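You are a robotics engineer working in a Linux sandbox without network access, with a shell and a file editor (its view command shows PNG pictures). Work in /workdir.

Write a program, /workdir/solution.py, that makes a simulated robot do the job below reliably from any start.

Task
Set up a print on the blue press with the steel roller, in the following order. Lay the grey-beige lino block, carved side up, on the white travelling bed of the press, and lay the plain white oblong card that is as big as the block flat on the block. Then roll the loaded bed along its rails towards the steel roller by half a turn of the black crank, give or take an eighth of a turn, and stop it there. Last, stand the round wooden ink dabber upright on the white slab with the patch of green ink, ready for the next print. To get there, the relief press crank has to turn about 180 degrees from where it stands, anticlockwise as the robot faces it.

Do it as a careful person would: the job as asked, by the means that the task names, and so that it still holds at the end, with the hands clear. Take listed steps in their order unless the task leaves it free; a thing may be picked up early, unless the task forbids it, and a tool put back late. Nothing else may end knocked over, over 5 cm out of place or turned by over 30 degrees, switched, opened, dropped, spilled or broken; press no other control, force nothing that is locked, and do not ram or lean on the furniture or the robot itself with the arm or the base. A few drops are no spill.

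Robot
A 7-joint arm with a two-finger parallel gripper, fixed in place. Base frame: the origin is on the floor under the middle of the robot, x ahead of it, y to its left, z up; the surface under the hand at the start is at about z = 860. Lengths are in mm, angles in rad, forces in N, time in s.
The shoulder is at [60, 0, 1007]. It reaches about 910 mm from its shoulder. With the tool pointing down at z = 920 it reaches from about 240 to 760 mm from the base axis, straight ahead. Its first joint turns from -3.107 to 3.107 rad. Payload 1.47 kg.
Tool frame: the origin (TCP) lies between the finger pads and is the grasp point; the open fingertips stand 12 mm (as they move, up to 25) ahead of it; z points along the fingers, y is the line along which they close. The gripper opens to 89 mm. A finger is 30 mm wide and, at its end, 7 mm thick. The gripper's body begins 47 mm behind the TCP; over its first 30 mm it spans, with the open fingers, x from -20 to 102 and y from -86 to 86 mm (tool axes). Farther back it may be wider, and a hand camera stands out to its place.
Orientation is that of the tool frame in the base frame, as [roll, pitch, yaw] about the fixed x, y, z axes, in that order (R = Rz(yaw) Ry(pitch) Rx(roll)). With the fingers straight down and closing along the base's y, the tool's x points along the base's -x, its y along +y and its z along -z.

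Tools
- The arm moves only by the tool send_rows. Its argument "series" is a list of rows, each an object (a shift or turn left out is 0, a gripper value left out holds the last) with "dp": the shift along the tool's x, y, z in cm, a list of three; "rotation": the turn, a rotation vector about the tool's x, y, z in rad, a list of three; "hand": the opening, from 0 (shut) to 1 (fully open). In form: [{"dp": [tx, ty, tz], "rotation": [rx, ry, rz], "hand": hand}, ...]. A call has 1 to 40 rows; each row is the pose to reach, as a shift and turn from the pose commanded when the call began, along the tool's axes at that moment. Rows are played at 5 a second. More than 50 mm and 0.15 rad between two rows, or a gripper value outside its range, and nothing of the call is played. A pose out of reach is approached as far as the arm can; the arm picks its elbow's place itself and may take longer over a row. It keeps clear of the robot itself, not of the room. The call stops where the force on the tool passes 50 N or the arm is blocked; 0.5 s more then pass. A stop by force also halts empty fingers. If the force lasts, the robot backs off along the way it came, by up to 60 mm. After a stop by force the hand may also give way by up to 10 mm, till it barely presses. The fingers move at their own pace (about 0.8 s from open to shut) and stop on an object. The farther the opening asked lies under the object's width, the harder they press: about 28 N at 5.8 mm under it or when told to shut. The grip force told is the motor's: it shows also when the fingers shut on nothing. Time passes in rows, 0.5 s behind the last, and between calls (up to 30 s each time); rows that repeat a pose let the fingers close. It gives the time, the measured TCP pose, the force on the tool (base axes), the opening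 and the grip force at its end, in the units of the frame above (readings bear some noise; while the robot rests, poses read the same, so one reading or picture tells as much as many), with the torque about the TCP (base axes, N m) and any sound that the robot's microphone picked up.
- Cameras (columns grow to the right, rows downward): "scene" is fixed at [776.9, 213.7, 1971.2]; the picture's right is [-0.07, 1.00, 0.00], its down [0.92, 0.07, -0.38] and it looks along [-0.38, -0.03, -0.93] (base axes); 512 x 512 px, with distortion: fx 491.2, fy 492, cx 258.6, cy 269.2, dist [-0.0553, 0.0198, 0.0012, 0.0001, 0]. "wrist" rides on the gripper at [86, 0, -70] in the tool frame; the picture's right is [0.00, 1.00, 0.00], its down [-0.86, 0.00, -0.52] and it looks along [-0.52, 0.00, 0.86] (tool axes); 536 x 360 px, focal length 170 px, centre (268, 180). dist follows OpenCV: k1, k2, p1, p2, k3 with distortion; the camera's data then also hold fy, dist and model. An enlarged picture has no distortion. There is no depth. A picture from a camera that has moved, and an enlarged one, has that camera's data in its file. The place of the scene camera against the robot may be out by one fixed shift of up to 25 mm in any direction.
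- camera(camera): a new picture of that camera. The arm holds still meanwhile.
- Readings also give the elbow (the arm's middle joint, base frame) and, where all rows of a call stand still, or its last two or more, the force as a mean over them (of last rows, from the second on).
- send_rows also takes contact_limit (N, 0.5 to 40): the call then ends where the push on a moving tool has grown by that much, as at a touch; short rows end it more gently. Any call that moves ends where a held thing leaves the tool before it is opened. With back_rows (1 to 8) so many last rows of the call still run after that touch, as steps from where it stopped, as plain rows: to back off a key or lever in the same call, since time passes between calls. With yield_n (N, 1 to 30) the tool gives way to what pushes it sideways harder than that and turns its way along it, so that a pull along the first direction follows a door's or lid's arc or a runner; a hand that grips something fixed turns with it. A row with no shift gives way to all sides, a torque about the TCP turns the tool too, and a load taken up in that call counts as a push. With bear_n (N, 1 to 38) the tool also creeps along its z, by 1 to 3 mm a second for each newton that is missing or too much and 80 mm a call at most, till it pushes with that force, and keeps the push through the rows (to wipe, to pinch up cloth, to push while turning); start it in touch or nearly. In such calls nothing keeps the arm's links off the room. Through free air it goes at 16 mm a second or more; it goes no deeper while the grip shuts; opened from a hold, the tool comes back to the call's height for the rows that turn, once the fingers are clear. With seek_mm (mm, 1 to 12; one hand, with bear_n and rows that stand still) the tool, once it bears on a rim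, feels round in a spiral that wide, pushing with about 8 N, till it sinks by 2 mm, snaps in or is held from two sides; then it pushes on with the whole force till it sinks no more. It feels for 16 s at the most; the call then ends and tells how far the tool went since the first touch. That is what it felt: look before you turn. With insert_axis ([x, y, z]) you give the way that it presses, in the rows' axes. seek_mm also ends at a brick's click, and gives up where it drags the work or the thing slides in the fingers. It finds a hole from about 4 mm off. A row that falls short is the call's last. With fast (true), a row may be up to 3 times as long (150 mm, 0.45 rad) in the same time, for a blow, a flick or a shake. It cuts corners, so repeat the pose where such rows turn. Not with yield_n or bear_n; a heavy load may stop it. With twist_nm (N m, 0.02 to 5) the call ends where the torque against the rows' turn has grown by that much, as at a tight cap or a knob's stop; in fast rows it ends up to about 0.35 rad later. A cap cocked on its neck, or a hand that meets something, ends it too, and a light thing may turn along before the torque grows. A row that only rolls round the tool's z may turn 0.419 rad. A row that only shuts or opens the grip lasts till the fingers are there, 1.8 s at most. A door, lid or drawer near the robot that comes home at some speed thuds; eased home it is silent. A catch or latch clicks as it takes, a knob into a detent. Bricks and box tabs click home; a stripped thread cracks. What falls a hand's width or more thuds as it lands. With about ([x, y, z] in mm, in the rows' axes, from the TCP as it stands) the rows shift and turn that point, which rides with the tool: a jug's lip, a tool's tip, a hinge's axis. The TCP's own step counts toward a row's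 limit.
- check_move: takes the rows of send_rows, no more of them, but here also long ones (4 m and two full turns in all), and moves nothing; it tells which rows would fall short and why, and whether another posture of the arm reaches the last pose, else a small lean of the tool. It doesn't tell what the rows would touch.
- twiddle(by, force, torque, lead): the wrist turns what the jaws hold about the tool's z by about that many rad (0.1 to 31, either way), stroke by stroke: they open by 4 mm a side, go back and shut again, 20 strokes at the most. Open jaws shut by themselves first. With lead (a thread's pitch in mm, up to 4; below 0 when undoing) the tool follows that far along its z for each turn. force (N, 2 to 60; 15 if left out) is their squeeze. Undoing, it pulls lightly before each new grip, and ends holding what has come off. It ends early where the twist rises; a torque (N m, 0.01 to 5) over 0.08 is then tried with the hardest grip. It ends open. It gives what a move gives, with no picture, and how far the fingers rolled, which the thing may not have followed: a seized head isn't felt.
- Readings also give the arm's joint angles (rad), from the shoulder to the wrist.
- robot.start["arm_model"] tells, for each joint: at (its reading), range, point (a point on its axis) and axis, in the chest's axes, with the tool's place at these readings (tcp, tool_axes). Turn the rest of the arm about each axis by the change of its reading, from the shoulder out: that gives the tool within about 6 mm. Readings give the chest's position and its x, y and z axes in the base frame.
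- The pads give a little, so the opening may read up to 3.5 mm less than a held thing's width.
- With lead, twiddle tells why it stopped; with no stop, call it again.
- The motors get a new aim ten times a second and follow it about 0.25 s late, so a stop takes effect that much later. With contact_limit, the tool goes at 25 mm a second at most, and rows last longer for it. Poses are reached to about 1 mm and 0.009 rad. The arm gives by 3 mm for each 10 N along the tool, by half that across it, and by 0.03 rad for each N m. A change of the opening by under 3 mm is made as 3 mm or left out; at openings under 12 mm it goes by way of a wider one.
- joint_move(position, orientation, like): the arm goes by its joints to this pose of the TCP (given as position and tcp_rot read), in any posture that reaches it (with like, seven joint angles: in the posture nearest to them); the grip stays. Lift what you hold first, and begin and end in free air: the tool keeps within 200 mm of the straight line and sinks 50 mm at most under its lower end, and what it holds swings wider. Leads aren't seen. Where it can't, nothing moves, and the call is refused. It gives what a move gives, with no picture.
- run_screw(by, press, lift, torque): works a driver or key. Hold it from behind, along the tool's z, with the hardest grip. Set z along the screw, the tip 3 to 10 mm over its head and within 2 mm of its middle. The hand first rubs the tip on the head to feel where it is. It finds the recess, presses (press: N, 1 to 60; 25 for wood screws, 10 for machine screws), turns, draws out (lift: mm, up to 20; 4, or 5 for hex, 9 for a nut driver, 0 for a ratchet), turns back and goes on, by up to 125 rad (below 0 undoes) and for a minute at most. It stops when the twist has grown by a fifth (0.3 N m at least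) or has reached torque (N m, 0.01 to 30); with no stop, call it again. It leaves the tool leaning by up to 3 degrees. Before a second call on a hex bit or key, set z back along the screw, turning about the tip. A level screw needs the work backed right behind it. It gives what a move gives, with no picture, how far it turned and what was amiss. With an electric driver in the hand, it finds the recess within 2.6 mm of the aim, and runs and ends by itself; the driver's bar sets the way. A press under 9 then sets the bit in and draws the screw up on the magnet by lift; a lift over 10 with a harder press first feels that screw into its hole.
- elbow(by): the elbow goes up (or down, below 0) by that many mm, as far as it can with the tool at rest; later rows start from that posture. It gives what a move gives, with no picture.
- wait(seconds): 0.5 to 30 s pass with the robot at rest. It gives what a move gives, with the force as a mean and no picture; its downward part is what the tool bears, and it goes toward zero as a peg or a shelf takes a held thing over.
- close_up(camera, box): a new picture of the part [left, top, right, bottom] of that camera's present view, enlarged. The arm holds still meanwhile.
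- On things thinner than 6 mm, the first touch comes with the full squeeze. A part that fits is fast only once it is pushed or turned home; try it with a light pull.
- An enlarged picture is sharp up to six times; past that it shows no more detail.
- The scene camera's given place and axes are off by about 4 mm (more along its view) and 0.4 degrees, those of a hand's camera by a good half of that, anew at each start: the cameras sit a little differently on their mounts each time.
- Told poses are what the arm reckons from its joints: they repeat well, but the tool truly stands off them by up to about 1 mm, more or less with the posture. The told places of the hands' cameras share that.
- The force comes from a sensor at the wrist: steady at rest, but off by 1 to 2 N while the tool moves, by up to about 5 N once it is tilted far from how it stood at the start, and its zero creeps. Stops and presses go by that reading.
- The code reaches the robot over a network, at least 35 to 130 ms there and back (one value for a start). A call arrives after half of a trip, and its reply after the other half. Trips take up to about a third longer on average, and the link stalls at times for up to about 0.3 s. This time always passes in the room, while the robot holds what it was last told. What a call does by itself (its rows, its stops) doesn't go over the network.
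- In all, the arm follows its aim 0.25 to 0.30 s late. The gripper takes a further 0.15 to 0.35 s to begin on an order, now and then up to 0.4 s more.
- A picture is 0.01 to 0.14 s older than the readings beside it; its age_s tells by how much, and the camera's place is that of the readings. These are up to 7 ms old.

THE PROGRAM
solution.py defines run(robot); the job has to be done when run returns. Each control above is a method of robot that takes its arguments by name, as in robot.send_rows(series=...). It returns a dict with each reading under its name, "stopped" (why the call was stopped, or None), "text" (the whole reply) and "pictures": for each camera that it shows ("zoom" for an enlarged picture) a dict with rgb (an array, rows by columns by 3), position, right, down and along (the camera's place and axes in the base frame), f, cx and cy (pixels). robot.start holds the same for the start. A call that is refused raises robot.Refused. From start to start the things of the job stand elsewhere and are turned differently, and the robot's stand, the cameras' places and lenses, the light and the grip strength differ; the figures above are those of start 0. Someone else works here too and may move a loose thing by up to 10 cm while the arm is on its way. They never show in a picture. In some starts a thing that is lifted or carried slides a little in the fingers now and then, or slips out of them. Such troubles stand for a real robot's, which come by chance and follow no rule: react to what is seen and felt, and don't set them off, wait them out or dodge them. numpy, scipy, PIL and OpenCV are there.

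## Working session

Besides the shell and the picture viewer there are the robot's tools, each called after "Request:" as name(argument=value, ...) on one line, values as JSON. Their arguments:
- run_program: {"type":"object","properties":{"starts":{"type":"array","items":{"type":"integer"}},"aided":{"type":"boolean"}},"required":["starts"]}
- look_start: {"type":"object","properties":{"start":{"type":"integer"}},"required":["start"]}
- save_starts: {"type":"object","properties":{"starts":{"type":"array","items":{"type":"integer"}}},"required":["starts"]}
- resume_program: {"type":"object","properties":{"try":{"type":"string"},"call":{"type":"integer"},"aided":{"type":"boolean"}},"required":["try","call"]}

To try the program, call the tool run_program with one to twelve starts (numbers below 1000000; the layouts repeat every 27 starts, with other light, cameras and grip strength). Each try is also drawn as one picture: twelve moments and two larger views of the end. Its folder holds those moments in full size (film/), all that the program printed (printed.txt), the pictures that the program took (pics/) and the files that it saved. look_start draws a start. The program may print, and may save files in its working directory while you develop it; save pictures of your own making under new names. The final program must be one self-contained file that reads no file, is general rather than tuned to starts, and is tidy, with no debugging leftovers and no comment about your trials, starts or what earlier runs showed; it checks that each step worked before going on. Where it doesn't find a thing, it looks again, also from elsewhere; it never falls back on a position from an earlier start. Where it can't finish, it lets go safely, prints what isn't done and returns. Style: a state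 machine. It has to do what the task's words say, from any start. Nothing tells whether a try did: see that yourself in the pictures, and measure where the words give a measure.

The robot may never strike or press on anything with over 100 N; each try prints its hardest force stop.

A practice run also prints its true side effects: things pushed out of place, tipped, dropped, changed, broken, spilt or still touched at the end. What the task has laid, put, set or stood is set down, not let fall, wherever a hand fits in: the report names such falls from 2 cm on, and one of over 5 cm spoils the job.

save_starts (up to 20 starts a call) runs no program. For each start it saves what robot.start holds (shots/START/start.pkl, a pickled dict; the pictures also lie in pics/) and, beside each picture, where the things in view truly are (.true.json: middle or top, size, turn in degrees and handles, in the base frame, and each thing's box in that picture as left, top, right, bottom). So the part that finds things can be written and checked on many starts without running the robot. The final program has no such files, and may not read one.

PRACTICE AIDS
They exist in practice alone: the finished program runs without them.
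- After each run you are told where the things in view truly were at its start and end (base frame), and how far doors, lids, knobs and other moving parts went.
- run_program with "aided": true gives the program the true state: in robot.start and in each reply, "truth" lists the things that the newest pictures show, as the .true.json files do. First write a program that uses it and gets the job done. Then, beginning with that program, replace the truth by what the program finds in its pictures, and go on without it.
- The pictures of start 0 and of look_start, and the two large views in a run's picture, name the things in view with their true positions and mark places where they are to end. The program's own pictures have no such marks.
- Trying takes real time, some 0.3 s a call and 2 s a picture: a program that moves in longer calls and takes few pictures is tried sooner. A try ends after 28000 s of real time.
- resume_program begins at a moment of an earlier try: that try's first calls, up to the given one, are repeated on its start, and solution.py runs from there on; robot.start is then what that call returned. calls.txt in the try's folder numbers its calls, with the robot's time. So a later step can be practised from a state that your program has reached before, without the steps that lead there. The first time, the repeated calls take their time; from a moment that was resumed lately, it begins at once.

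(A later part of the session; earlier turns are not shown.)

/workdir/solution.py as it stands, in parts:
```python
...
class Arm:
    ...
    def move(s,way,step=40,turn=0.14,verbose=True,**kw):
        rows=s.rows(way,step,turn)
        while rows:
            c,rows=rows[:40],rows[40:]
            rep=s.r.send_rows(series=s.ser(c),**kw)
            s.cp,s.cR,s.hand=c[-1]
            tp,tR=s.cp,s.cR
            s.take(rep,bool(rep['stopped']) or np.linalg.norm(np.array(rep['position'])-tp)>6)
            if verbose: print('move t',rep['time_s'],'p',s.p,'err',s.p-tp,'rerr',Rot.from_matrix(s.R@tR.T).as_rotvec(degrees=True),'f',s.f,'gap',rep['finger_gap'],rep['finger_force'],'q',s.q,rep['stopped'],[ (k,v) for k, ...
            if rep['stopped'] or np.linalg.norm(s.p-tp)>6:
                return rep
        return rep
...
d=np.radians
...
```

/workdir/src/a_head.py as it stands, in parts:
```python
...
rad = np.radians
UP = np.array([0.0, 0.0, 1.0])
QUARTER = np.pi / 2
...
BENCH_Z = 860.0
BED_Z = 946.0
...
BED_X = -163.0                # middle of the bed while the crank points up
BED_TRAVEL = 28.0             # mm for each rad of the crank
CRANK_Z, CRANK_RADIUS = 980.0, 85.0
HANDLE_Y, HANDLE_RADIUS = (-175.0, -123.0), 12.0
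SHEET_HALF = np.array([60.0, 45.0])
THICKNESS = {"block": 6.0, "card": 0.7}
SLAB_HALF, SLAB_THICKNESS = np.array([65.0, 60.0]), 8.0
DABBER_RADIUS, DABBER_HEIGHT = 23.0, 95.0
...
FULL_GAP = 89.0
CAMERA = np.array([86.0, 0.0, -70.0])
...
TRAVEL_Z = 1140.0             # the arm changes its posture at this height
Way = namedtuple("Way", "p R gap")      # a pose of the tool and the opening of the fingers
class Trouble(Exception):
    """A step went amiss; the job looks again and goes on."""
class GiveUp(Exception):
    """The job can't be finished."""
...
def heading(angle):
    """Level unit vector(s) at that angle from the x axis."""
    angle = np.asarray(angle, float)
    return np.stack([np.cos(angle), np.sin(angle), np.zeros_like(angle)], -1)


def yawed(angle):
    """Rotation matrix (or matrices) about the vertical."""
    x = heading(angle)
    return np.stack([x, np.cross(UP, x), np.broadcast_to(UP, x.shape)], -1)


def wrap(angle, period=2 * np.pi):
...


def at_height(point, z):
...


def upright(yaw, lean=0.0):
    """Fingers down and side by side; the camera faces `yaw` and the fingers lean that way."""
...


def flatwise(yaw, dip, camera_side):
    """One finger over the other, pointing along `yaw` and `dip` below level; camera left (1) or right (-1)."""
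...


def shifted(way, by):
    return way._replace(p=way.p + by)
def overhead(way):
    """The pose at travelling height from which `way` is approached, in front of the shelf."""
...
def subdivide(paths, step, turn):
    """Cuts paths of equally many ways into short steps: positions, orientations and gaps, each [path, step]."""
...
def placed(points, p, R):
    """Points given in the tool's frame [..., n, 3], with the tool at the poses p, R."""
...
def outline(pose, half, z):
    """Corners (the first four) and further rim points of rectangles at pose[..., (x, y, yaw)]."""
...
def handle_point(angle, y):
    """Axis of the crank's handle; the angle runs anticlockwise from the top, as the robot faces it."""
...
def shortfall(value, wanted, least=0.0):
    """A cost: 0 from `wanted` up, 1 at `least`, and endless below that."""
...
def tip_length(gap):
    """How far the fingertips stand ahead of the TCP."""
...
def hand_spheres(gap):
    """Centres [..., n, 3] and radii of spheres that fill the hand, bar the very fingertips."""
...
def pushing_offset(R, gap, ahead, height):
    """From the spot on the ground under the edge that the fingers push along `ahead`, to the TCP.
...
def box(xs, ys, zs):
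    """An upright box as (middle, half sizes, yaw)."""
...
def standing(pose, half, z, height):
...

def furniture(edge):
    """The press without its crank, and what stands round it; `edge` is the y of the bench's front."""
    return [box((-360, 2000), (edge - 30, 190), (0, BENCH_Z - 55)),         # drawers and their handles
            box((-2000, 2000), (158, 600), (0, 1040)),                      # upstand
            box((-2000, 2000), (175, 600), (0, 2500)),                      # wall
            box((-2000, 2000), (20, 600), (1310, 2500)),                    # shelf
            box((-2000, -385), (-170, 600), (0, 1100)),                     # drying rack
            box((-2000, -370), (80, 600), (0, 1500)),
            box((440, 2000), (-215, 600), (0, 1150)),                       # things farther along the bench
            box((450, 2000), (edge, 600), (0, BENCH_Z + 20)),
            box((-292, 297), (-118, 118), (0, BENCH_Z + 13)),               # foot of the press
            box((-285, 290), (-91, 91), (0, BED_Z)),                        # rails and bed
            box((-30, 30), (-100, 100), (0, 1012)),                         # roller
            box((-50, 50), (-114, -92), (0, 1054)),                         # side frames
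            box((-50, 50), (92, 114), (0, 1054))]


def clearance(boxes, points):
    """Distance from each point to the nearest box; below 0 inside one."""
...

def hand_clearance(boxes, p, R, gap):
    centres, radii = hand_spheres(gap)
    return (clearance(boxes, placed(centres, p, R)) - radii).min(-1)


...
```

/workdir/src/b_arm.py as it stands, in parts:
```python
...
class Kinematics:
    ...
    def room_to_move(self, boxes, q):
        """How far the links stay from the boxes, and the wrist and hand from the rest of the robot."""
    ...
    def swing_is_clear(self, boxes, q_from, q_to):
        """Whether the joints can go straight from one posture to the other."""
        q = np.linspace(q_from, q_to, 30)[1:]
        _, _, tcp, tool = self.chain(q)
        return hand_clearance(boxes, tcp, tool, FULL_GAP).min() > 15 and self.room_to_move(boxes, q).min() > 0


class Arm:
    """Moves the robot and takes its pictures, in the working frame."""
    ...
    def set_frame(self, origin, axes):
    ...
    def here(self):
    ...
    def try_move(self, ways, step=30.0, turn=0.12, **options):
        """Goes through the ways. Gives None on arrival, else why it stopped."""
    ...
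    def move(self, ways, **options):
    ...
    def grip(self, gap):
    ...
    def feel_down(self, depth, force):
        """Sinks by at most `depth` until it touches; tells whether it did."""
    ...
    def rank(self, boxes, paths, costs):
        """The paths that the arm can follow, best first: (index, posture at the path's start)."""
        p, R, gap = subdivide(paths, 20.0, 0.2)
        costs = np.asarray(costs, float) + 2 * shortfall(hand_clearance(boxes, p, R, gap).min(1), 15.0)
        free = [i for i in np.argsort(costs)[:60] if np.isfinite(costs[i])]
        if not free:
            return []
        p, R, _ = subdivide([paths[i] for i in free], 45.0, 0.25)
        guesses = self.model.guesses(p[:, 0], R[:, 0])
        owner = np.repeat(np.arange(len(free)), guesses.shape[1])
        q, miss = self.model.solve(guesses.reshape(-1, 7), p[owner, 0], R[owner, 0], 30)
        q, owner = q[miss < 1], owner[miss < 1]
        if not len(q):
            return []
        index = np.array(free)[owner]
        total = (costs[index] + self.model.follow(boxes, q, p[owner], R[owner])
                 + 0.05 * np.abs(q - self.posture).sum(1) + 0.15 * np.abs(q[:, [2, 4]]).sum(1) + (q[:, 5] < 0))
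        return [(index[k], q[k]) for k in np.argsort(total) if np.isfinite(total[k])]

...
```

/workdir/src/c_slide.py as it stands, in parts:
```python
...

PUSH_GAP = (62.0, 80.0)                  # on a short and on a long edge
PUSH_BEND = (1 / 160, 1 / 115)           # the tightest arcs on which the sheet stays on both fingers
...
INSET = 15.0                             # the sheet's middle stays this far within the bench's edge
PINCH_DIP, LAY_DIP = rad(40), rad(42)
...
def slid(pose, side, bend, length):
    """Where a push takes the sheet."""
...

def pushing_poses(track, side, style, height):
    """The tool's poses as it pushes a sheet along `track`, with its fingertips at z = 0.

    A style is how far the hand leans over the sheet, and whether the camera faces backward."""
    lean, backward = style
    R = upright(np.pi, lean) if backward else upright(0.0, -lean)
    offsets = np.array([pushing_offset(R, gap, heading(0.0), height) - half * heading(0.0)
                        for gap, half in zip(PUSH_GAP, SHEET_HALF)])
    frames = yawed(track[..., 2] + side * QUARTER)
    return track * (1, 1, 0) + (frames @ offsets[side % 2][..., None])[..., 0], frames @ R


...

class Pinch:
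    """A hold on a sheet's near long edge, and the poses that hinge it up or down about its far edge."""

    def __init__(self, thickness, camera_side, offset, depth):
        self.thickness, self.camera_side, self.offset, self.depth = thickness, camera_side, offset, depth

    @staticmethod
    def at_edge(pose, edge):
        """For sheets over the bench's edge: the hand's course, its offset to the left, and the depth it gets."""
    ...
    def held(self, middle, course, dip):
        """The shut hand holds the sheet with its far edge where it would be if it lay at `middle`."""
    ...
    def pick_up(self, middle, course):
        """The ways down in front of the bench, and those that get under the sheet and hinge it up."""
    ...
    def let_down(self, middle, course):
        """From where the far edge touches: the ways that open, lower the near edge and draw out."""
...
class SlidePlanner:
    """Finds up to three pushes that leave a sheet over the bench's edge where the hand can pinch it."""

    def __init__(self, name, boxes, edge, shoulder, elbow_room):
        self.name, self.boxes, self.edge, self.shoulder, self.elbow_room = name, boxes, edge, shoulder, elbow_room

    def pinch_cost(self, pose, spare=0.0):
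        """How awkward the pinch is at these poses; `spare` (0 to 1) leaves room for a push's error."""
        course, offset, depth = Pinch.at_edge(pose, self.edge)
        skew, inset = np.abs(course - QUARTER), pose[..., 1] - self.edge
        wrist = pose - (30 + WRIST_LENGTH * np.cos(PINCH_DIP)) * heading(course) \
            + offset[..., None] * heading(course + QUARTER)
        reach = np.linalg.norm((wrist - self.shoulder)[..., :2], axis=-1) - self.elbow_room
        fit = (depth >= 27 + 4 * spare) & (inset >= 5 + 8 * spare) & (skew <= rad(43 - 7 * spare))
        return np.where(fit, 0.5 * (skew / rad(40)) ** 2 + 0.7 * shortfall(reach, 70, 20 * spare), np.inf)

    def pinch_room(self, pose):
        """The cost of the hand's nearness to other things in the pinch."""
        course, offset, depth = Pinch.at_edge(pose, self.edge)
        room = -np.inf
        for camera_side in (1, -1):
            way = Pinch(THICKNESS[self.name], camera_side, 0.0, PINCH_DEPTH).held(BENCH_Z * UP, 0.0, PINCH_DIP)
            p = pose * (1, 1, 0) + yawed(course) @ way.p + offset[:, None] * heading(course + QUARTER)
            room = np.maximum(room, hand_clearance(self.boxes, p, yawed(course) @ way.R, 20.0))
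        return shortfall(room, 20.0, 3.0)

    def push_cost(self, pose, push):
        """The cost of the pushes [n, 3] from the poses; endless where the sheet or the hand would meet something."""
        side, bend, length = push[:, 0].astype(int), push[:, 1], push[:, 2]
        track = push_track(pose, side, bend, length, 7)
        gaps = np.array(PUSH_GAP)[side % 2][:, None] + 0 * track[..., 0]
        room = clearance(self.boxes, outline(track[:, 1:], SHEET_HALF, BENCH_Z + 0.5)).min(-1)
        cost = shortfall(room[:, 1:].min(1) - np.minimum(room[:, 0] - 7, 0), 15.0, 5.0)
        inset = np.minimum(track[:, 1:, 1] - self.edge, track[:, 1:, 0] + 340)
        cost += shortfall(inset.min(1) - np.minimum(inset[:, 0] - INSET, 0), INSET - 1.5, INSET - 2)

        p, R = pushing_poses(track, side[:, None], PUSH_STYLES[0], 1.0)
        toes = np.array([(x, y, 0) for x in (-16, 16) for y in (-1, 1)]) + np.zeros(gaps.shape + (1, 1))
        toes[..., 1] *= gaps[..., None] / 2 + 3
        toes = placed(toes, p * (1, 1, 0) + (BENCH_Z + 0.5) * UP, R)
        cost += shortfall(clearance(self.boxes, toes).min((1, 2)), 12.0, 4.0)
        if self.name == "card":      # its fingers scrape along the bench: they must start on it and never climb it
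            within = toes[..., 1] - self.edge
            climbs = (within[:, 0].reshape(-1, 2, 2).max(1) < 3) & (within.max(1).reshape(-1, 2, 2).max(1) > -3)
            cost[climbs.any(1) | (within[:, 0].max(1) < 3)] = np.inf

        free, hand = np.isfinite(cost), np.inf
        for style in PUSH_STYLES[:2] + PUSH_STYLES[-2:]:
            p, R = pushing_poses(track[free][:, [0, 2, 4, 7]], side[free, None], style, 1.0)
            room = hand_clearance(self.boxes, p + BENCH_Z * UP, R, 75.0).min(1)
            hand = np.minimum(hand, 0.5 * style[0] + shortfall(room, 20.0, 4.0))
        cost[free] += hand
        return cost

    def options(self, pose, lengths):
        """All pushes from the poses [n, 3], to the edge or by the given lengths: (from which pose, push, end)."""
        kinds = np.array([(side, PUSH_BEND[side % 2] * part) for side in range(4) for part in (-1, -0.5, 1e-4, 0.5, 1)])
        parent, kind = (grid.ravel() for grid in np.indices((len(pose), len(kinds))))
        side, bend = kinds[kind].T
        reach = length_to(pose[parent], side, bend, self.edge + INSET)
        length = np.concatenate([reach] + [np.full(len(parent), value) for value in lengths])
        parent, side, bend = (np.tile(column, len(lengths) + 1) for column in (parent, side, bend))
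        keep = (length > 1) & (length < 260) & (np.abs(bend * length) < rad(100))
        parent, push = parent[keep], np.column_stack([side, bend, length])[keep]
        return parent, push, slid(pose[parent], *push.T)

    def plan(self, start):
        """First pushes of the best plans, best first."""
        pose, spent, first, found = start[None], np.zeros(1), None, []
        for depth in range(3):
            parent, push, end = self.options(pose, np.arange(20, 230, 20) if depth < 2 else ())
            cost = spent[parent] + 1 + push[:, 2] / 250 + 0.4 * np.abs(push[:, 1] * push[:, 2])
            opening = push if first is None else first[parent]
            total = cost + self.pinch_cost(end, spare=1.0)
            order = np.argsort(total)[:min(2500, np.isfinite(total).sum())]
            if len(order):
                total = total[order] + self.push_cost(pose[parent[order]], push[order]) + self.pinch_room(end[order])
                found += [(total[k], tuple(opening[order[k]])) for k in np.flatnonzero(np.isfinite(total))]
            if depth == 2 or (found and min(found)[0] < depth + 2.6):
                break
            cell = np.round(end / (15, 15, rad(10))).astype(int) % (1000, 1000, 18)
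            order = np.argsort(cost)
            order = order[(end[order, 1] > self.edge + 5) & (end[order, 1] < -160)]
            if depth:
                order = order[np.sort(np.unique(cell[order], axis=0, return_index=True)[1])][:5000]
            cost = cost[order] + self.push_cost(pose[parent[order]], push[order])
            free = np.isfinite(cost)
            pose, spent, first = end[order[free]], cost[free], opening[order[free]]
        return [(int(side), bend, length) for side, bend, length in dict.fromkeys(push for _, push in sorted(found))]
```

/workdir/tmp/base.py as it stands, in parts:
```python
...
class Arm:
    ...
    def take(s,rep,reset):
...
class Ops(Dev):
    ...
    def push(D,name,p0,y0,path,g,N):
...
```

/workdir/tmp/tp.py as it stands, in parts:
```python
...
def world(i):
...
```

```bash
cd /workdir/src && python - <<'EOF'
s=open('c_slide.py').read()
a=s.index('PUSH_GAP ='); b=s.index('INSET =')
s=s[:a]+'''PUSH_BEND = (1 / 150, 1 / 100)           # the tightest arcs for a push on a short and on a long edge
PUSH_LEVER = (3000.0, 2600.0)            # on an arc the fingers bear off the middle by this times the bend
RUN_UP = 9.0                             # the fingers come down this far behind the edge
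'''+s[b:]
a=s.index('def pushing_poses'); b=s.index('class Pinch')
s=s[:a]+'''class Stance:
    """A way to hold the hand for a push along x: its orientation, its opening, and how little it is liked."""

    def __init__(self, R, gap, cost):
        self.R, self.gap, self.cost = R, gap, cost
        self.offset = {name: pushing_offset(R, gap, heading(0.0), max(thickness - 1.5, 0.7))
                       for name, thickness in THICKNESS.items()}
        self.toes = np.array([(x, side * (gap / 2 + out), tip_length(gap) - back)
                              for x in (-16, 16) for side in (-1, 1) for out, back in ((6, 0), (13, 10))])

    def poses(self, name, track, side, bend):
        """The tool's poses [..., step] as it pushes a sheet along `track` with its fingertips on the bench."""
        side, bend = np.asarray(side)[..., None], np.asarray(bend)[..., None]
        contact = np.stack(np.broadcast_arrays(-SHEET_HALF[side % 2], -np.take(PUSH_LEVER, side % 2) * bend, 0), -1)
        frames = yawed(track[..., 2] + side * QUARTER)
        p = track * (1, 1, 0) + BENCH_Z * UP + (frames @ (contact + self.offset[name])[..., None])[..., 0]
        return p, frames @ self.R


# The hand stands upright or leans over the sheet, with the fingers side by side or, for narrow places, shut.
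STANCES = sorted([Stance(R, 36.0, 0.5 * lean) for lean in rad([0, 20, 35, 48])
                  for R in (upright(0.0, -lean), upright(np.pi, lean))]
                 + [Stance(flatwise(0.0, QUARTER + lean, side), 0.0, 0.6 + 0.5 * lean)
                    for lean in rad([0, 22, 42]) for side in (1, -1)], key=lambda stance: stance.cost)


def push_track(pose, side, bend, length, count):
    """Poses [..., count + 1] along pushes, the first of them a run-up behind the sheet."""
    side, bend, length = (np.asarray(value)[..., None] for value in (side, bend, length))
    along = np.concatenate([np.full(length.shape, -RUN_UP), length * np.linspace(0, 1, count)], -1)
    return slid(pose[..., None, :], side, np.where(along < 0, 0, bend), along)


'''+s[b:]
a=s.index('    def __init__(self, name, boxes, edge'); b=s.index('    def pinch_cost')
s=s[:a]+'''    def __init__(self, name, fixed, loose, edge, shoulder, elbow_room):
        self.name, self.edge, self.shoulder, self.elbow_room = name, edge, shoulder, elbow_room
        self.fixed, self.loose, self.boxes = fixed, loose, fixed + loose

'''+s[b:]
a=s.index('    def push_cost'); b=s.index('    def options')
s=s[:a]+'''    def stance_cost(self, stance, track, side, bend):
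        """The cost of the pushes in that stance; endless where the hand would meet something."""
        p, R = stance.poses(self.name, track, side, bend)
        toes = placed(stance.toes, p + UP, R)
        cost = (stance.cost + shortfall(hand_clearance(self.boxes, p, R, stance.gap).min(-1), 20.0, 3.0)
                + shortfall(clearance(self.boxes, toes).min((-1, -2)), 10.0, 3.0))
        if self.name == "card":      # these fingers scrape along the bench: they start on it and never climb it
            within = (toes[..., ::2, 1] - self.edge).reshape(toes.shape[:-2] + (2, 2)).max(-2)
            climbs = ((within[..., 0, :] < 3) & (within.max(-2) > -3)).any(-1)
            cost = np.where(climbs | (within[..., 0, :].max(-1) < 3), np.inf, cost)
        return cost

    def push_cost(self, pose, push):
        """The cost of the pushes [n, 3] from the poses; endless where the sheet or the hand would meet something."""
        side, bend, length = push[:, 0].astype(int), push[:, 1], push[:, 2]
        track = push_track(pose, side, bend, length, 7)
        rim = outline(track[:, 1:], SHEET_HALF, BENCH_Z + 0.5)
        room = clearance(self.loose, rim).min(-1)
        cost = shortfall(room[:, 1:].min(1) - np.minimum(room[:, 0] - 6, 0), 15.0, 5.0)
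        cost += 2 * shortfall(clearance(self.fixed, rim[:, 1:]).min((1, 2)), 6.0, -9.0)
        inset = np.minimum(track[:, 1:, 1] - self.edge, track[:, 1:, 0] + 340)
        cost[inset.min(1) < np.minimum(inset[:, 0], INSET) - 2] = np.inf
        hand = np.full(len(push), np.inf)
        for stance in STANCES:
            open_ = np.isfinite(cost) & (hand > stance.cost + 0.2)
            hand[open_] = np.minimum(
                hand[open_], self.stance_cost(stance, track[open_][:, [0, 2, 4, 7]], side[open_], bend[open_]))
        return cost + hand

'''+s[b:]
open('c_slide.py','w').write(s)
s=open('../tmp/tp.py').read()
s=s[:s.index('    base=')]+'''    fixed=furniture(-380)+[box((-13,13),(-177,-112),(1052,1078)),box((-14,14),(-126,-112),(966,1070))]
    loose=[standing(pose('ink slab'),SLAB_HALF,860,8),standing(pose('ink dabber'),(21,21),860,25),standing(pose('ink dabber'),(12,12),860,96)]
    return K,fixed,loose,pose
def solve(S,p):
    out='';t=time.time()
    for k in range(6):
        if np.isfinite(S.pinch_cost(p)): break
        pl=S.plan(p)
        if not pl: return False,out+'NO PLAN'
        sd,bd,L=pl[0]; p=slid(p,*pl[0]); out+=f'({sd},{np.degrees(bd*L):.0f}°,{L:.0f})'
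    return k<5,out+f' -> {p[0]:.0f},{p[1]:.0f},{np.degrees(wrap(p[2],np.pi)):.0f} {time.time()-t:.1f}s'
'''
open('../tmp/tp.py','w').write(s)
EOF
cat > ../tmp/mc.py <<'EOF'
exec(open('/workdir/tmp/tp.py').read())
rng=np.random.default_rng(int(sys.argv[1])); n=bad=0
for i in range(27):
    K,fixed,loose,pose=world(i); out=f'{i:2d}'
    for name,nm in (('block','lino block'),('card','printing card')):
        l=loose+([standing(pose('printing card'),SHEET_HALF,860,.7)] if name=='block' else [])
        S=SlidePlanner(name,fixed,l,-380,K.shoulder,185)
        if sys.argv[1]=='0': out+=' | '+solve(S,pose(nm))[1]; continue
        k=0
        while k<4:
            p=pose(nm)+rng.uniform(30,100)*heading(rng.uniform(0,7))+[0,0,rng.uniform(-.4,.4)]
            if clearance(fixed+l,outline(p,SHEET_HALF,860.5)).min()<3 or p[1]<-350: continue
            k+=1; ok,o=solve(S,p); n+=1
            if not ok: bad+=1; print(i,name,p[:2],np.degrees(wrap(p[2],np.pi)).round(),o)
    if sys.argv[1]=='0': print(out)
print(n,bad)
EOF
python ../tmp/mc.py 0; time python ../tmp/mc.py 1
```

```text
 0 | (3,-63°,219) -> 182,-365,15 0.1s | (2,-23°,120)(3,0°,100) -> -285,-361,-22 0.0s
 1 | (1,0°,104) -> 13,-365,0 0.0s | (3,0°,75) -> -129,-365,1 0.0s
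 2 | (3,-69°,120) -> 150,-365,15 0.0s | (3,0°,75) -> -129,-365,1 0.0s
 3 | (1,-50°,174) -> 126,-365,8 0.0s | (3,22°,77) -> -114,-365,23 0.0s
 4 | (1,-90°,157) -> 91,-365,-3 0.0s | (3,22°,77) -> -114,-365,23 0.0s
 5 | (3,-50°,175) -> 201,-365,-5 0.0s | (0,0°,200)(3,0°,79) -> 71,-365,1 0.1s
 6 | (3,-40°,69) -> 54,-365,30 0.0s | (3,22°,77) -> -114,-365,23 0.0s
 7 | (3,0°,20) -> 9,-364,-4 0.0s | (3,22°,77) -> -114,-365,23 0.0s
 8 | (3,-28°,98) -> 88,-365,1 0.0s | (3,0°,75) -> -129,-365,1 0.0s
 9 | (2,-27°,140) -> 20,-361,23 0.0s | (3,22°,77) -> -114,-365,23 0.0s
10 | (3,-92°,160) -> 95,-363,-6 0.0s | (3,0°,75)(0,0°,140) -> 11,-363,1 0.1s
11 | (1,0°,134) -> 73,-365,25 0.0s | (0,8°,40)(3,0°,79) -> -78,-365,9 0.1s
12 | (3,-42°,73) -> 59,-365,-6 0.0s | (3,22°,77) -> -114,-365,23 0.1s
13 | (0,23°,60)(3,69°,120) -> 45,-360,30 0.1s | (0,31°,80)(3,0°,114) -> 6,-365,32 0.0s
14 | (3,-46°,80)(3,0°,55) -> 81,-365,15 0.1s | (3,-11°,40)(3,-21°,37) -> -146,-365,-32 0.1s
15 | (3,0°,129) -> 23,-365,-5 0.0s | (3,22°,77) -> -114,-365,23 0.0s
16 | (3,0°,120) -> 87,-365,12 0.0s | (3,22°,77) -> -114,-365,23 0.0s
17 | (2,-4°,20)(0,-50°,131) -> 11,-365,29 0.1s | (3,22°,77) -> -114,-365,23 0.0s
18 | (3,0°,48) -> 7,-365,4 0.0s | (3,0°,75)(0,0°,160) -> 31,-362,1 0.1s
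19 | (3,0°,128) -> 78,-365,24 0.0s | (3,0°,75) -> -129,-365,1 0.0s
20 | (1,-57°,100) -> 121,-363,24 0.0s | (3,22°,76) -> -114,-365,23 0.0s
21 | (1,-92°,160) -> 102,-364,2 0.0s | (3,22°,77) -> -114,-365,23 0.0s
22 | (3,-76°,132) -> 107,-365,14 0.0s | (3,22°,77) -> -114,-365,23 0.0s
23 | (3,0°,74) -> 39,-365,0 0.0s | (0,0°,200)(3,0°,78) -> 72,-365,1 0.1s
24 | (1,-44°,152) -> 87,-365,11 0.0s | (3,22°,77) -> -114,-365,23 0.0s
25 | (3,46°,160) -> 53,-360,31 0.1s | (3,22°,77) -> -114,-365,23 0.0s
26 | (0,23°,60)(2,15°,80)(3,0°,160) -> 184,-365,35 0.5s | (3,-22°,77) -> -143,-365,-21 0.0s
0 0
1 block [  -4.25 -191.64] 16.0 NO PLAN
19 block [  86.61 -236.76] 4.0 NO PLAN
20 block [ 115.2  -271.34] -84.0 NO PLAN
21 block [  -0.21 -195.74] -77.0 NO PLAN
216 4
real	0m14.244s
user	0m14.222s
sys	0m0.188s
```

```bash
cd /workdir/src && python - <<'EOF'
s=open('c_slide.py').read()
a=s.index("        room = clearance(self.loose, rim)"); b=s.index("        inset = np.minimum(track")
s=s[:a]+'''        cost = (3 * shortfall(clearance(self.loose, rim[:, 1:]).min((1, 2)), 14.0, -5.0)
                + 2 * shortfall(clearance(self.fixed, rim[:, 1:]).min((1, 2)), 6.0, -9.0))
'''+s[b:]
a=s.index("    def plan(self, start)")
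s=s[:a]+'''    def plan(self, start):
        """First pushes of the best plans, best first; failing those, pushes that bring the sheet into the open."""
        pose, spent, first, found = start[None], np.zeros(1), None, []
        for depth in range(3):
            parent, push, end = self.options(pose, np.arange(20, 230, 20) if depth < 2 else ())
            cost = spent[parent] + 1 + push[:, 2] / 250 + 0.4 * np.abs(push[:, 1] * push[:, 2])
            opening = push if first is None else first[parent]
            total = cost + self.pinch_cost(end, spare=1.0)
            order = np.argsort(total)[:min(2500, np.isfinite(total).sum())]
            total = total[order] + self.push_cost(pose[parent[order]], push[order]) + self.pinch_room(end[order])
            found += [(total[k], tuple(opening[order[k]])) for k in np.flatnonzero(np.isfinite(total))]
            if depth == 2 or min(found, default=(np.inf,))[0] < depth + 2.6:
                break
            order = np.argsort(cost)
            order = order[(end[order, 1] > self.edge + 5) & (end[order, 1] < -160)]
            if depth:
                cell = np.round(end[order] / (15, 15, rad(10))).astype(int) % (1000, 1000, 18)
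                order = order[np.sort(np.unique(cell, axis=0, return_index=True)[1])][:5000]
            cost = cost[order] + self.push_cost(pose[parent[order]], push[order])
            free = np.isfinite(cost)
            pose, spent, first = end[order[free]], cost[free], opening[order[free]]
            if not depth:
                gain = abs(start[1] - self.edge - 90) - np.abs(pose[:, 1] - self.edge - 90)
                found += [(100 + spent[k] - gain[k] / 30, tuple(first[k])) for k in np.flatnonzero(gain > 8)]
        return [(int(side), bend, length) for side, bend, length in dict.fromkeys(push for _, push in sorted(found))]


'''
open('c_slide.py','w').write(s)
EOF
python ../tmp/mc.py 1;python ../tmp/mc.py 2;python ../tmp/mc.py 3
```

```text
216 0
19 block [  58.49 -178.5 ] 10.0 NO PLAN
216 1
1 block [ -18.34 -175.67] 3.0 NO PLAN
25 block [  13.4  -171.26] -4.0 NO PLAN
216 2
```

```bash
cd /workdir/src && python - <<'EOF'
s=open('a_head.py').read()
s=s.replace('''def hand_clearance(boxes, p, R, gap):
    centres, radii = hand_spheres(gap)
    return (clearance(boxes, placed(centres, p, R)) - radii).min(-1)
''','''def hand_cost(boxes, p, R, gap, least=2.0):
    """The cost of the hand's nearness to the boxes along the poses [..., step]; endless where it would meet one."""
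    centres, radii = hand_spheres(gap)
    points = placed(centres, p, R).astype(np.float32)
    return sum(shortfall((clearance([one], points) - radii).min((-1, -2)), 18.0, least) for one in boxes)
''')
s=s.replace('''def furniture(edge):
    """The press without its crank, and what stands round it; `edge` is the y of the bench's front."""
''','''def bench(edge):
    """The bench, whose front is at y = `edge`."""
    return box((-360, 2000), (edge, 190), (0, BENCH_Z))


def crank_boxes(angle):
    x, _, z = handle_point(angle, 0.0)
    reach = HANDLE_RADIUS + 2
    return [box((x - reach, x + reach), (HANDLE_Y[0] - 2, -112), (z - reach, z + reach)),
            box((min(x, 0) - 12, max(x, 0) + 12), (-126, -112), (min(z, CRANK_Z) - 12, max(z, CRANK_Z) + 12))]


def furniture(edge):
    """The press without its crank, and what stands round it."""
''')
open('a_head.py','w').write(s)
s=open('b_arm.py').read()
s=s.replace("return hand_clearance(boxes, tcp, tool, FULL_GAP).min() > 15 and self.room_to_move(boxes, q).min() > 0","return np.isfinite(hand_cost(boxes, tcp, tool, FULL_GAP, 15.0)) and self.room_to_move(boxes, q).min() > 0")
s=s.replace("2 * shortfall(hand_clearance(boxes, p, R, gap).min(1), 15.0)","2 * hand_cost(boxes, p, R, gap)")
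open('b_arm.py','w').write(s)
s=open('c_slide.py').read()
s=s.replace("self.fixed, self.loose, self.boxes = fixed, loose, fixed + loose","self.fixed, self.loose, self.boxes = fixed, loose, fixed + loose + [bench(edge)]")
s=s.replace('''        room = -np.inf
''','''        cost = np.inf
''').replace('''            room = np.maximum(room, hand_clearance(self.boxes, p, yawed(course) @ way.R, 20.0))
        return shortfall(room, 20.0, 3.0)''','''            cost = np.minimum(cost, hand_cost(self.boxes, p[:, None], (yawed(course) @ way.R)[:, None], 20.0, 4.0))
        return cost''')
s=s.replace('''shortfall(hand_clearance(self.boxes, p, R, stance.gap).min(-1), 20.0, 3.0)
                + shortfall(clearance(self.boxes, toes).min((-1, -2)), 10.0, 3.0))''','''hand_cost(self.boxes, p, R, stance.gap, 3.0)
                + shortfall(clearance(self.fixed + self.loose, toes).min((-1, -2)), 10.0, 3.0))''')
s=s.replace("hand > stance.cost + 0.2","hand > stance.cost + 0.4")
open('c_slide.py','w').write(s)
EOF
cat > e_job.py <<'EOF'
# ---------------------------------------------------------------- the job

STEPS = ("the block is not laid on the bed", "the card is not laid on the block",
         "the crank is not turned by half a turn", "the dabber does not stand on the slab")
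MOST_VISITS = {"slide_sheet": 12, "lay_sheet": 5, "square_sheet": 7, "turn_crank": 4, "move_dabber": 5, "recover": 8}
BLOCK_SHIFT = -5.0            # the block lies a little left of the bed's middle, to stay short of the roller
CARD_SHORT = 3.0              # the card is laid this much short, so that any error is on the near side
GRIP_HEIGHT = 72.0            # on the dabber, over its foot


class Job:
    """A state machine: each state is a method that gives the next one, and the last gives None."""

    def __init__(self, robot):
        self.robot, self.arm = robot, Arm(robot)
        self.step = 0                    # index into STEPS
        self.visits = Counter()
        self.places = {}                 # name: (x, y, yaw) as last seen
        self.levels = {}                 # name: height of what the thing rests on
        self.edge = self.crank = self.crank_start = self.bed_start = self.pinch = None
        self.elbow_room = 185.0          # the least distance of the wrist from the robot's column in a pinch

    def run(self):
        state = self.find_press
        try:
            while state:
                self.visits[self.step, state.__name__] += 1
                if self.visits[self.step, state.__name__] > MOST_VISITS.get(state.__name__, np.inf):
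                    raise GiveUp("too many tries")
                try:
                    state = state()
                except (Trouble, self.robot.Refused) as trouble:
                    print(f"{state.__name__}: {trouble}")
                    state = self.recover
        except GiveUp as reason:
            try:
                self.let_go()
            except (Trouble, self.robot.Refused) as trouble:
                print(f"The hand could not be drawn back: {trouble}")
            print(f"Not finished ({reason}): " + "; ".join(STEPS[self.step:]) + ".")

    # ---- what is known of the room

    @property
    def sheet(self):
        return ("block", "card")[self.step]

    def loose_boxes(self, without=None):
        shapes = {"block": [(SHEET_HALF, THICKNESS["block"])], "card": [(SHEET_HALF, THICKNESS["card"])],
                  "slab": [(SLAB_HALF, SLAB_THICKNESS)], "dabber": [((22, 22), 25.0), ((13, 13), DABBER_HEIGHT + 1)]}
        return [standing(pose, half, self.levels[name], height) for name, pose in self.places.items()
                if name != without for half, height in shapes[name]]

    def fixed_boxes(self):
        angles = np.arange(0, 2 * np.pi, 0.5) if self.crank is None else [self.crank]
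        return furniture(self.edge) + [one for angle in angles for one in crank_boxes(angle)]

    def boxes(self, without=None):
        return [bench(self.edge)] + self.fixed_boxes() + self.loose_boxes(without)

    def approach(self, paths, costs, purpose, boxes=None):
        """Rises, and goes to the start of the best of the paths; gives its index."""
        self.rise()
        index = self.arm.approach(boxes or self.boxes(), paths, costs)
        if index is None:
            raise Trouble(f"no way for the arm to {purpose}")
        return index

    def rise(self):
        if self.arm.here.p[2] < TRAVEL_Z - 10:
            self.arm.move([overhead(self.arm.here)])

    # ---- the states of a sheet

    def find_sheet(self):
        name = self.sheet
        self.locate_sheet(name)
        if self.levels[name] > BENCH_Z:
            return self.check_sheet
        return self.lay_sheet if np.isfinite(self.slide_planner().pinch_cost(self.places[name])) else self.slide_sheet

    def slide_planner(self):
        return SlidePlanner(self.sheet, self.fixed_boxes(), self.loose_boxes(self.sheet), self.edge,
                            self.arm.model.shoulder, self.elbow_room)

    def slide_sheet(self):
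        """Makes the first push of a plan that brings the sheet over the bench's edge."""
        name, arm, planner = self.sheet, self.arm, self.slide_planner()
        pose = self.places[name]
        self.rise()
        for side, bend, length in planner.plan(pose)[:6]:
            track = push_track(pose, side, bend, length, 9)
            paths = []
            for stance in STANCES:
                ways = [Way(p, R, stance.gap) for p, R in zip(*stance.poses(name, track, side, bend))]
                off = shifted(ways[-1], -5 * heading(track[-1, 2] + side * QUARTER))
                above = [shifted(way, 55 * UP - 25 * way.R[:, 2]) for way in (ways[0], off)]
                paths.append([overhead(shifted(above[0], -150 * ways[0].R[:, 2] * (1, 1, 0))), above[0],
                              shifted(ways[0], 14 * UP), *ways, off, above[1],
                              overhead(shifted(above[1], -100 * off.R[:, 2] * (1, 1, 0)))])
            costs = [planner.stance_cost(stance, track, side, bend) for stance in STANCES]
            index = arm.approach(self.boxes(name), paths, costs)
            if index is not None:
                break
        else:
            raise Trouble(f"no push brings the {name} to the edge")
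        _, above, low, start, *stroke, off, away, high = paths[index]
        arm.move([above])
        if self.has_moved(name):
            arm.move([paths[index][0]])
            return self.find_sheet
        arm.move([low])
        touched = arm.feel_down(19.0, 3.0)
        rise = (arm.here.p - start.p)[2]
        if touched and rise > 3.5:
            raise Trouble("the fingers came down on something")
        if name == "card":
            if not touched:
                raise Trouble("the fingers found no bench")
            arm.move([arm.here], bear_n=2.5)
            level = (arm.here.p - start.p)[2] * UP
            arm.move([shifted(way, level) for way in stroke], step=8.0, turn=0.08, bear_n=2.5)
        else:
            level = (2.0 + (rise if touched else 0.0)) * UP
            arm.move([shifted(way, level) for way in [start, *stroke]], step=8.0, turn=0.08)
        self.places[name] = track[-1]
        arm.move([shifted(off, 4 * UP), away, high])
        return self.find_sheet

    def sheet_target(self):
        """Where the sheet belongs, and the height of what it lies on there."""
        if self.sheet == "block":
            return np.array([self.bed_start + BLOCK_SHIFT, 0.0, 0.0]), BED_Z
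        x, y, yaw = self.places["block"]
        return np.array([x, y, wrap(yaw, np.pi)]), BED_Z + THICKNESS["block"]

    def lay_sheet(self):
        """Pinches the sheet at the bench's edge, carries it to the bed and lays it down."""
        name, arm = self.sheet, self.arm
        pose, (target, level) = self.places[name], self.sheet_target()
        course, offset, depth = Pinch.at_edge(pose, self.edge)
        middle, end_course = at_height(pose, BENCH_Z), target[2] + QUARTER
        end = at_height(target, level) - (CARD_SHORT * (name == "card") + LAY_CREEP) * heading(end_course)
        high, boxes, plans, costs = BED_Z + 32, self.boxes(name), [], []
        for camera_side, lane, z, dip in product((1, -1), (-270.0, -215.0), (BENCH_Z + 22, high), (LAY_DIP, rad(65))):
            pinch = Pinch(THICKNESS[name], camera_side, offset, depth)
            down, lift = pinch.pick_up(middle, course)
            pinch.depth -= PINCH_CREEP
            carry = [pinch.held(middle + 22 * heading(course) + 18 * UP, course, PINCH_DIP),
                     pinch.held(np.array([pose[0], lane, z]), course, dip),
                     pinch.held(np.array([end[0], lane, z]), end_course, dip),
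                     pinch.held(np.array([end[0], lane, high]), end_course, dip),
                     pinch.held(at_height(end, high), end_course, LAY_DIP)]
            p, R, _ = subdivide([carry], 15.0, 0.1)
            costs.append(2 * shortfall(clearance(boxes, placed(pinch.rim(), p, R)).min(), 20.0, 6.0)
                         + 0.6 * (z == high) + 0.5 * (dip > LAY_DIP))
            plans.append((pinch, down, lift, carry, pinch.let_down(end, end_course)))
        self.rise()
        index = arm.approach(boxes, [down + lift + carry + leave + [overhead(leave[-1])]
                                     for _, down, lift, carry, leave in plans], costs)
        if index is None:
            self.elbow_room += 25
            raise Trouble(f"no way for the arm to pinch and lay the {name} from here")
        pinch, down, lift, carry, _ = plans[index]
        arm.move(down[1:2])
        if self.has_moved(name):
            return self.find_sheet
        arm.move(down[2:])
        arm.move(lift, step=8.0)
        arm.grip(0.0)
        if not arm.holding:
            arm.move([lift[-3], *lift[-4::-1], down[-1], down[1]], step=15.0)
            return self.find_sheet
        self.pinch = pinch
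        del self.places[name]
        arm.move(carry, step=25.0)
        arm.move([pinch.held(end + 10 * UP, end_course, LAY_DIP)], step=10.0)
        self.put_sheet_down(end, end_course, 22.0)
        self.places[name], self.levels[name] = target, level
        return self.find_sheet

    def put_sheet_down(self, middle, course, search):
        """Feels for the support with the sheet's far edge, then lowers the near edge and draws the fingers out."""
        arm, pinch = self.arm, self.pinch
        if not arm.holding:
            raise Trouble("the sheet is no longer in the fingers")
        if not arm.feel_down(search, 1.5):
            raise Trouble("the sheet found no support")
        early = (arm.here.p - pinch.held(middle, course, LAY_DIP).p)[2]
        pinch.depth = np.clip(pinch.depth - early / np.sin(LAY_DIP), 3.0, 42.0)
        touch = pinch.held(middle, course, LAY_DIP)
        arm.move([shifted(arm.here, 3 * UP), shifted(touch, 3 * UP), shifted(touch, 0.5 * UP)], step=5.0)
        self.pinch = None
        arm.move(pinch.let_down(middle, course), step=6.0)

    def misfit(self):
        """For the side where the sheet stands farthest over its place: how far, the way to push, and where."""
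        target, _ = self.sheet_target()
        corners = (outline(self.places[self.sheet], SHEET_HALF, 0.0)[:4] - at_height(target, 0))
        worst = []
        for side in range(4):
            course = target[2] + side * QUARTER
            over, left = -corners @ heading(course) - SHEET_HALF[side % 2], corners @ heading(course + QUARTER)
            a, b = np.argsort(-over)[:2]
            turn = (over[a] - over[b]) / (left[a] - left[b])
            room = SHEET_HALF[1 - side % 2] - 18
            lever = np.clip(1500 * turn / max((over[a] + over[b]) / 2, 1.0), -room, room)
            spot = (at_height(target, BED_Z) - SHEET_HALF[side % 2] * heading(course)
                    + ((left[a] + left[b]) / 2 + lever) * heading(course + QUARTER))
            worst.append((over[a], course, spot))
        return max(worst, key=lambda entry: entry[0])

    def check_sheet(self):
        squared = self.visits[self.step, "square_sheet"]
        if self.misfit()[0] > {"block": 14.0, "card": 3.5}[self.sheet] + max(0, 1.5 * (squared - 2)):
            return self.square_sheet
        self.step += 1
        return self.find_sheet if self.step == 1 else self.find_crank

    def square_sheet(self):
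        """Pushes the side that stands over back to where it belongs, with shut fingers."""
        arm, (over, course, spot) = self.arm, self.misfit()
        ahead = heading(course)
        hands = [(flatwise(course, rad(dip), side), abs(dip - 80) / 60)
                 for dip in (55, 70, 90, 110, 125) for side in (1, -1)]
        hands += [(upright(course + side * QUARTER, rad(lean)), 0.6 + abs(lean) / 60)
                  for lean in (-35, -20, 20, 35) for side in (1, -1)]
        paths = []
        for R, _ in hands:
            end = Way(spot + 1.5 * UP + pushing_offset(R, 0.0, ahead, 5.0) + 1.0 * ahead, R, 0.0)
            start = shifted(end, -(over + RUN_UP) * ahead)
            above = shifted(start, 40 * UP)
            paths.append([overhead(above), above, start, end, shifted(end, -6 * ahead), above])
        index = self.approach(paths, [cost for _, cost in hands], f"square the {self.sheet}", self.boxes(self.sheet))
        _, above, start, *stroke = paths[index]
        arm.move([above, shifted(start, 14 * UP)])
        touched = arm.feel_down(19.0, 3.0)
        rise = (arm.here.p - start.p)[2]
        if touched and rise > 2.5:
            raise Trouble("the fingers came down on something")
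        level = (1.5 + rise if touched else 0.0) * UP
        arm.move([shifted(way, level) for way in [start, *stroke[:2]]], step=3.0)
        arm.move([above])
        return self.find_sheet

    # ---- the crank

    def find_crank(self):
        """Goes on to the dabber once the crank and the bed both show half a turn."""
        travel = self.locate_crank()
        turned = self.crank - self.crank_start
        if abs(turned - np.pi) > rad(15):
            return self.turn_crank
        if abs(travel - BED_TRAVEL * turned) > 15:
            raise GiveUp("the bed doesn't follow the crank")
        self.step += 1
        return self.find_dabber

    def turn_crank(self):
        """Takes the handle between the fingers and leads it round its circle."""
        arm, goal = self.arm, self.crank_start + np.pi
        circle = handle_point(np.linspace(self.crank, goal, 25), HANDLE_Y[0] + 20)
        hands = [(upright(-QUARTER, -rad(lean)), lean / 100) for lean in (20, 30, 40)]
        hands += [(upright(QUARTER, rad(lean)), lean / 100) for lean in (50, 60, 68)]
        paths = []
        for R, _ in hands:
            ways = [Way(point - 6 * R[:, 2], R, 2 * HANDLE_RADIUS) for point in circle]
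            first, last = ways[0]._replace(gap=56.0), ways[-1]._replace(gap=44.0)
            before, after = shifted(first, -65 * R[:, 2]), shifted(last, -45 * R[:, 2] - (0, 35, 0))
            paths.append([overhead(before), before, first, *ways, last, after, overhead(shifted(after, (0, -30, 0)))])
        boxes = [bench(self.edge), box((-14, 14), (-126, -112), (CRANK_Z - 14, CRANK_Z + 14))]
        index = self.approach(paths, [cost for _, cost in hands], "turn the crank",
                              boxes + furniture(self.edge) + self.loose_boxes())
        _, before, first, *ways, last, after, high = paths[index]
        arm.move([before, first], step=15.0)
        arm.grip(2 * HANDLE_RADIUS - 3)
        stopped = None
        if arm.reply["finger_force"] > 5:
            stopped = arm.try_move([way._replace(gap=arm.gap) for way in ways[1:]], step=8.0)
        arm.grip(last.gap)
        arm.move([shifted(arm.here, after.p - last.p), shifted(arm.here, high.p - last.p)._replace(p=high.p)])
        if stopped:
            print(f"turn_crank: {stopped}")
        return self.find_crank

    # ---- the dabber

    def find_dabber(self):
        self.locate_dabber()
        if self.levels["dabber"] > BENCH_Z:
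            self.step += 1
            return self.finish
        return self.move_dabber

    def move_dabber(self):
        """Takes the dabber by its handle, carries it low over the bench and stands it on the ink."""
        arm, boxes = self.arm, self.boxes("dabber")
        source = at_height(self.places["dabber"], self.levels["dabber"] + GRIP_HEIGHT)
        goal = at_height(self.places["slab"], BENCH_Z + SLAB_THICKNESS + GRIP_HEIGHT)
        outward = np.arctan2(*(goal - arm.model.shoulder)[1::-1])
        self.rise()
        for lean in rad([12, 28, 42, 55]):
            paths, costs = [], []
            for facing, start, turn, lane in product((0, np.pi), rad(np.arange(-30, 181, 35)), (0, -0.5, 0.5), (-225.0,)):
                hand = [upright(course + facing, lean * np.cos(facing)) for course in (start, outward + turn)]
                take, put = Way(source, hand[0], 60.0), Way(goal, hand[1], 60.0)
                before, after = (shifted(way, -55 * way.R[:, 2] + 30 * UP) for way in (take, put))
                z = goal[2] + 14
                carry = [Way(np.array([x, y, z]), R, 0.0) for x, y, R in
                         ((*source[:2], take.R), (source[0], min(source[1], lane), take.R), (*goal[:2], put.R))]
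                paths.append([overhead(before), before, take, *carry, put, after, overhead(after)])
                costs.append(0.3 * abs(start - outward - turn) + 0.3 * abs(turn) + 0.1 * facing)
            index = arm.approach(boxes, paths, costs)
            if index is not None:
                break
        else:
            raise Trouble("no way for the arm to move the dabber")
        _, before, take, *carry, put, after, high = paths[index]
        arm.move([before])
        if self.has_moved("dabber"):
            return self.find_dabber
        arm.move([take], step=15.0)
        arm.grip(0.0)
        if not arm.holding:
            arm.move([take, before])
            return self.find_dabber
        arm.move(carry, step=25.0)
        if not arm.holding or not arm.feel_down(30.0, 3.0):
            raise Trouble("the dabber didn't come down on the slab")
        arm.move([shifted(arm.here, 0.8 * UP)])
        arm.grip(put.gap)
        self.places["dabber"], self.levels["dabber"] = self.places["slab"], BENCH_Z + SLAB_THICKNESS
        arm.move([after, high], step=20.0)
        return self.find_dabber

    # ---- mishaps and the end

    def let_go(self):
        """Sets down whatever is in the fingers and draws the hand back."""
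        arm = self.arm
        if arm.holding:
            arm.feel_down(200.0, 2.0)
        self.pinch = None
        arm.grip(max(arm.gap, 44.0))
        if arm.here.p[2] < TRAVEL_Z - 10:
            arm.move([shifted(arm.here, -35 * arm.here.R[:, 2] + 10 * UP)], step=10.0)
            self.rise()

    def recover(self):
        self.let_go()
        if "slab" not in self.places:
            return self.find_press
        return (self.find_sheet, self.find_sheet, self.find_crank, self.find_dabber, self.finish)[self.step]

    def finish(self):
        self.rise()
        print("Done: the block and the card lie on the bed, the crank is turned and the dabber stands on the ink.")
        return None

EOF
cat > f_look.py <<'EOF'
    # ---- looking

    def look(self, point, reach, turn=0.0):
        """An enlarged view from above of what lies within `reach` of the point; `turn` picks the side to look from."""
        paths, costs = [], []
        for yaw, lean, distance in product(rad([0, -30, 30, -60, 60, -100, 100]), rad([13, 30, 48]), (290.0, 350.0)):
            R = upright(QUARTER + turn + yaw, lean)
            eye = Way(point - R @ (distance * SIGHT + CAMERA), R, FULL_GAP)
            paths.append([overhead(eye), eye])
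            costs.append(1.5 * abs(yaw) + 1.5 * lean + distance / 200)
        self.arm.move(paths[self.approach(paths, costs, "look")][1:])
        return self.view(point, reach)

    def view(self, point, reach):
        """An enlarged view of the same from where the hand is."""
        return self.robot.camera(camera="wrist")

EOF
cat > z_aided.py <<'EOF'
SIGHT = np.array([-0.225, 0, 0.974])
LAY_CREEP, PINCH_CREEP = 8.0, 5.0
np.set_printoptions(precision=1, suppress=True, linewidth=200)
NAMES={'block':'lino block','card':'printing card','slab':'ink slab','dabber':'ink dabber'}
import pickle, time
class Aided(Job):
    pics=[]
    def truths(self, reply=None):
        T={}
        for r in ([reply] if reply else [self.robot.camera(camera='scene')]):
            for t in r['truth']: T[t['name']]=t
        return T
    def conv(self,t):
        a=self.arm; c=a.axes.T@(np.array(t.get('centre',t.get('top')))-a.origin)
        return np.array([c[0],c[1],rad(t.get('yaw',0))-np.arctan2(a.axes[1,0],a.axes[0,0])]),c[2]
    def view(self,point,reach):
        r=self.robot.camera(camera='wrist'); T=self.truths(r)
        self.pics.append(dict(pic=r['pictures']['wrist'],truth=T,origin=self.arm.origin,axes=self.arm.axes,here=tuple(self.arm.here),gap=r['finger_gap'],step=self.step,point=point))
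        return T
    def note(self,T,name):
        t=T.get(NAMES[name]) or self.truths().get(NAMES[name])
        if t is None: raise GiveUp('no truth '+name)
        p,z=self.conv(t); old=self.places.get(name)
        print('  see',name,p[:2],np.degrees(wrap(p[2],np.pi)).round(1),'z',t['foot_top_z'],'tilt',t['tilt'],'' if old is None else f'off {(p-old)[:2]} {np.degrees(wrap(p[2]-old[2],np.pi)):.1f}')
        self.places[name]=p; f=t['foot_top_z'][0]
        self.levels[name]=BENCH_Z if f<864 else BENCH_Z+8 if f<900 else BED_Z if name=='block' else BED_Z+6
    def find_press(self):
        T={t['name']:t for t in self.robot.start['truth']}; T.update(self.truths()); t=T['relief press crank']
        v=-np.array(t['axis']); yaw=np.round((np.arctan2(v[1],v[0])-QUARTER)/rad(5))*rad(5)
        self.arm.set_frame(at_height(t['pivot'],0),yawed(yaw)); self.edge=-380.; self.crank=self.crank_start=0.; self.bed_start=BED_X
        print('shoulder',self.arm.model.shoulder)
        for n in NAMES: self.note(T,n)
        self.look(np.array([-163,0,946.]),200); self.look(np.array([0,-270,860.]),400)
        return self.find_sheet
    def locate_sheet(self,name):
        p=self.places.get(name,np.array([-100,-270,0]))
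        T=self.look(at_height(p,self.levels[name]),150); self.note(T,name)
        if name=='card' and self.levels[name]>900: self.note(T,'block')
    def has_moved(self,name):
        old=self.places[name]; self.note(self.view(at_height(old,860),120),name); d=self.places[name]-old
        return np.hypot(*d[:2])>5
    def locate_crank(self):
        T=self.look(np.array([-100,-60,946.]),250); t=T['relief press crank']; print('  crank',t['now'],self.conv(T['relief press bed top']))
        self.crank=rad(t['now'])
        for n in ('block','card'): self.note(T,n)
        return self.conv(T['relief press bed top'])[0][0]-self.bed_start
    def locate_dabber(self):
        self.note(self.look(at_height(self.places['slab'],868),150),'slab')
        self.note(self.look(at_height(self.places['dabber'],880),150),'dabber')
def trace(cls,name,fmt):
    f=getattr(cls,name)
    def g(self,*a,**k):
        t=time.process_time()
        r=f(self,*a,**k); s=fmt(self,a,k,r)
        if s: print(s, f'[{time.process_time()-t:.1f}s]' if time.process_time()-t>1 else '')
        return r
    g.__name__=name; setattr(cls,name,g)
trace(Arm,'try_move',lambda s,a,k,r: f"   move t={s.reply['time_s']:.0f} {s.here.p} err {s.here.p-a[0][-1].p} f {np.array(s.reply['ft_force'])} gap {s.reply['finger_gap']} {r}" if r or VERBOSE else '')
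trace(Arm,'swing',lambda s,a,k,r: f"   swing {r} dq {s.posture-a[1]}" if not r or np.abs(s.posture-a[1]).max()>.35 else '')
trace(Arm,'grip',lambda s,a,k,r: f"   grip {a} {s.reply['finger_gap']} {s.reply['finger_force']}")
trace(Arm,'approach',lambda s,a,k,r: f"   approach {r}/{len(a[1])} q {s.posture}" if len(a[1][0])>2 or r is None else '')
for n in 'find_sheet slide_sheet lay_sheet check_sheet square_sheet find_crank turn_crank find_dabber move_dabber recover'.split():
    trace(Job,n,lambda s,a,k,r: f"-> {r.__name__} (step {s.step}, t={s.arm.reply['time_s']:.0f})" if r.__name__!='find_sheet' else '')
VERBOSE=False
def run(robot):
    j=Aided(robot)
    try: j.run()
    finally: pickle.dump(j.pics,open('views.pkl','wb'))
EOF
cat a_head.py b_arm.py c_slide.py e_job.py f_look.py z_aided.py > ../solution.py; sed -i 's/^VERBOSE=False/VERBOSE=True/' ../solution.py; python -c "exec(open('../solution.py').read())"; python ../tmp/mc.py 1
```

```text
216 0
```

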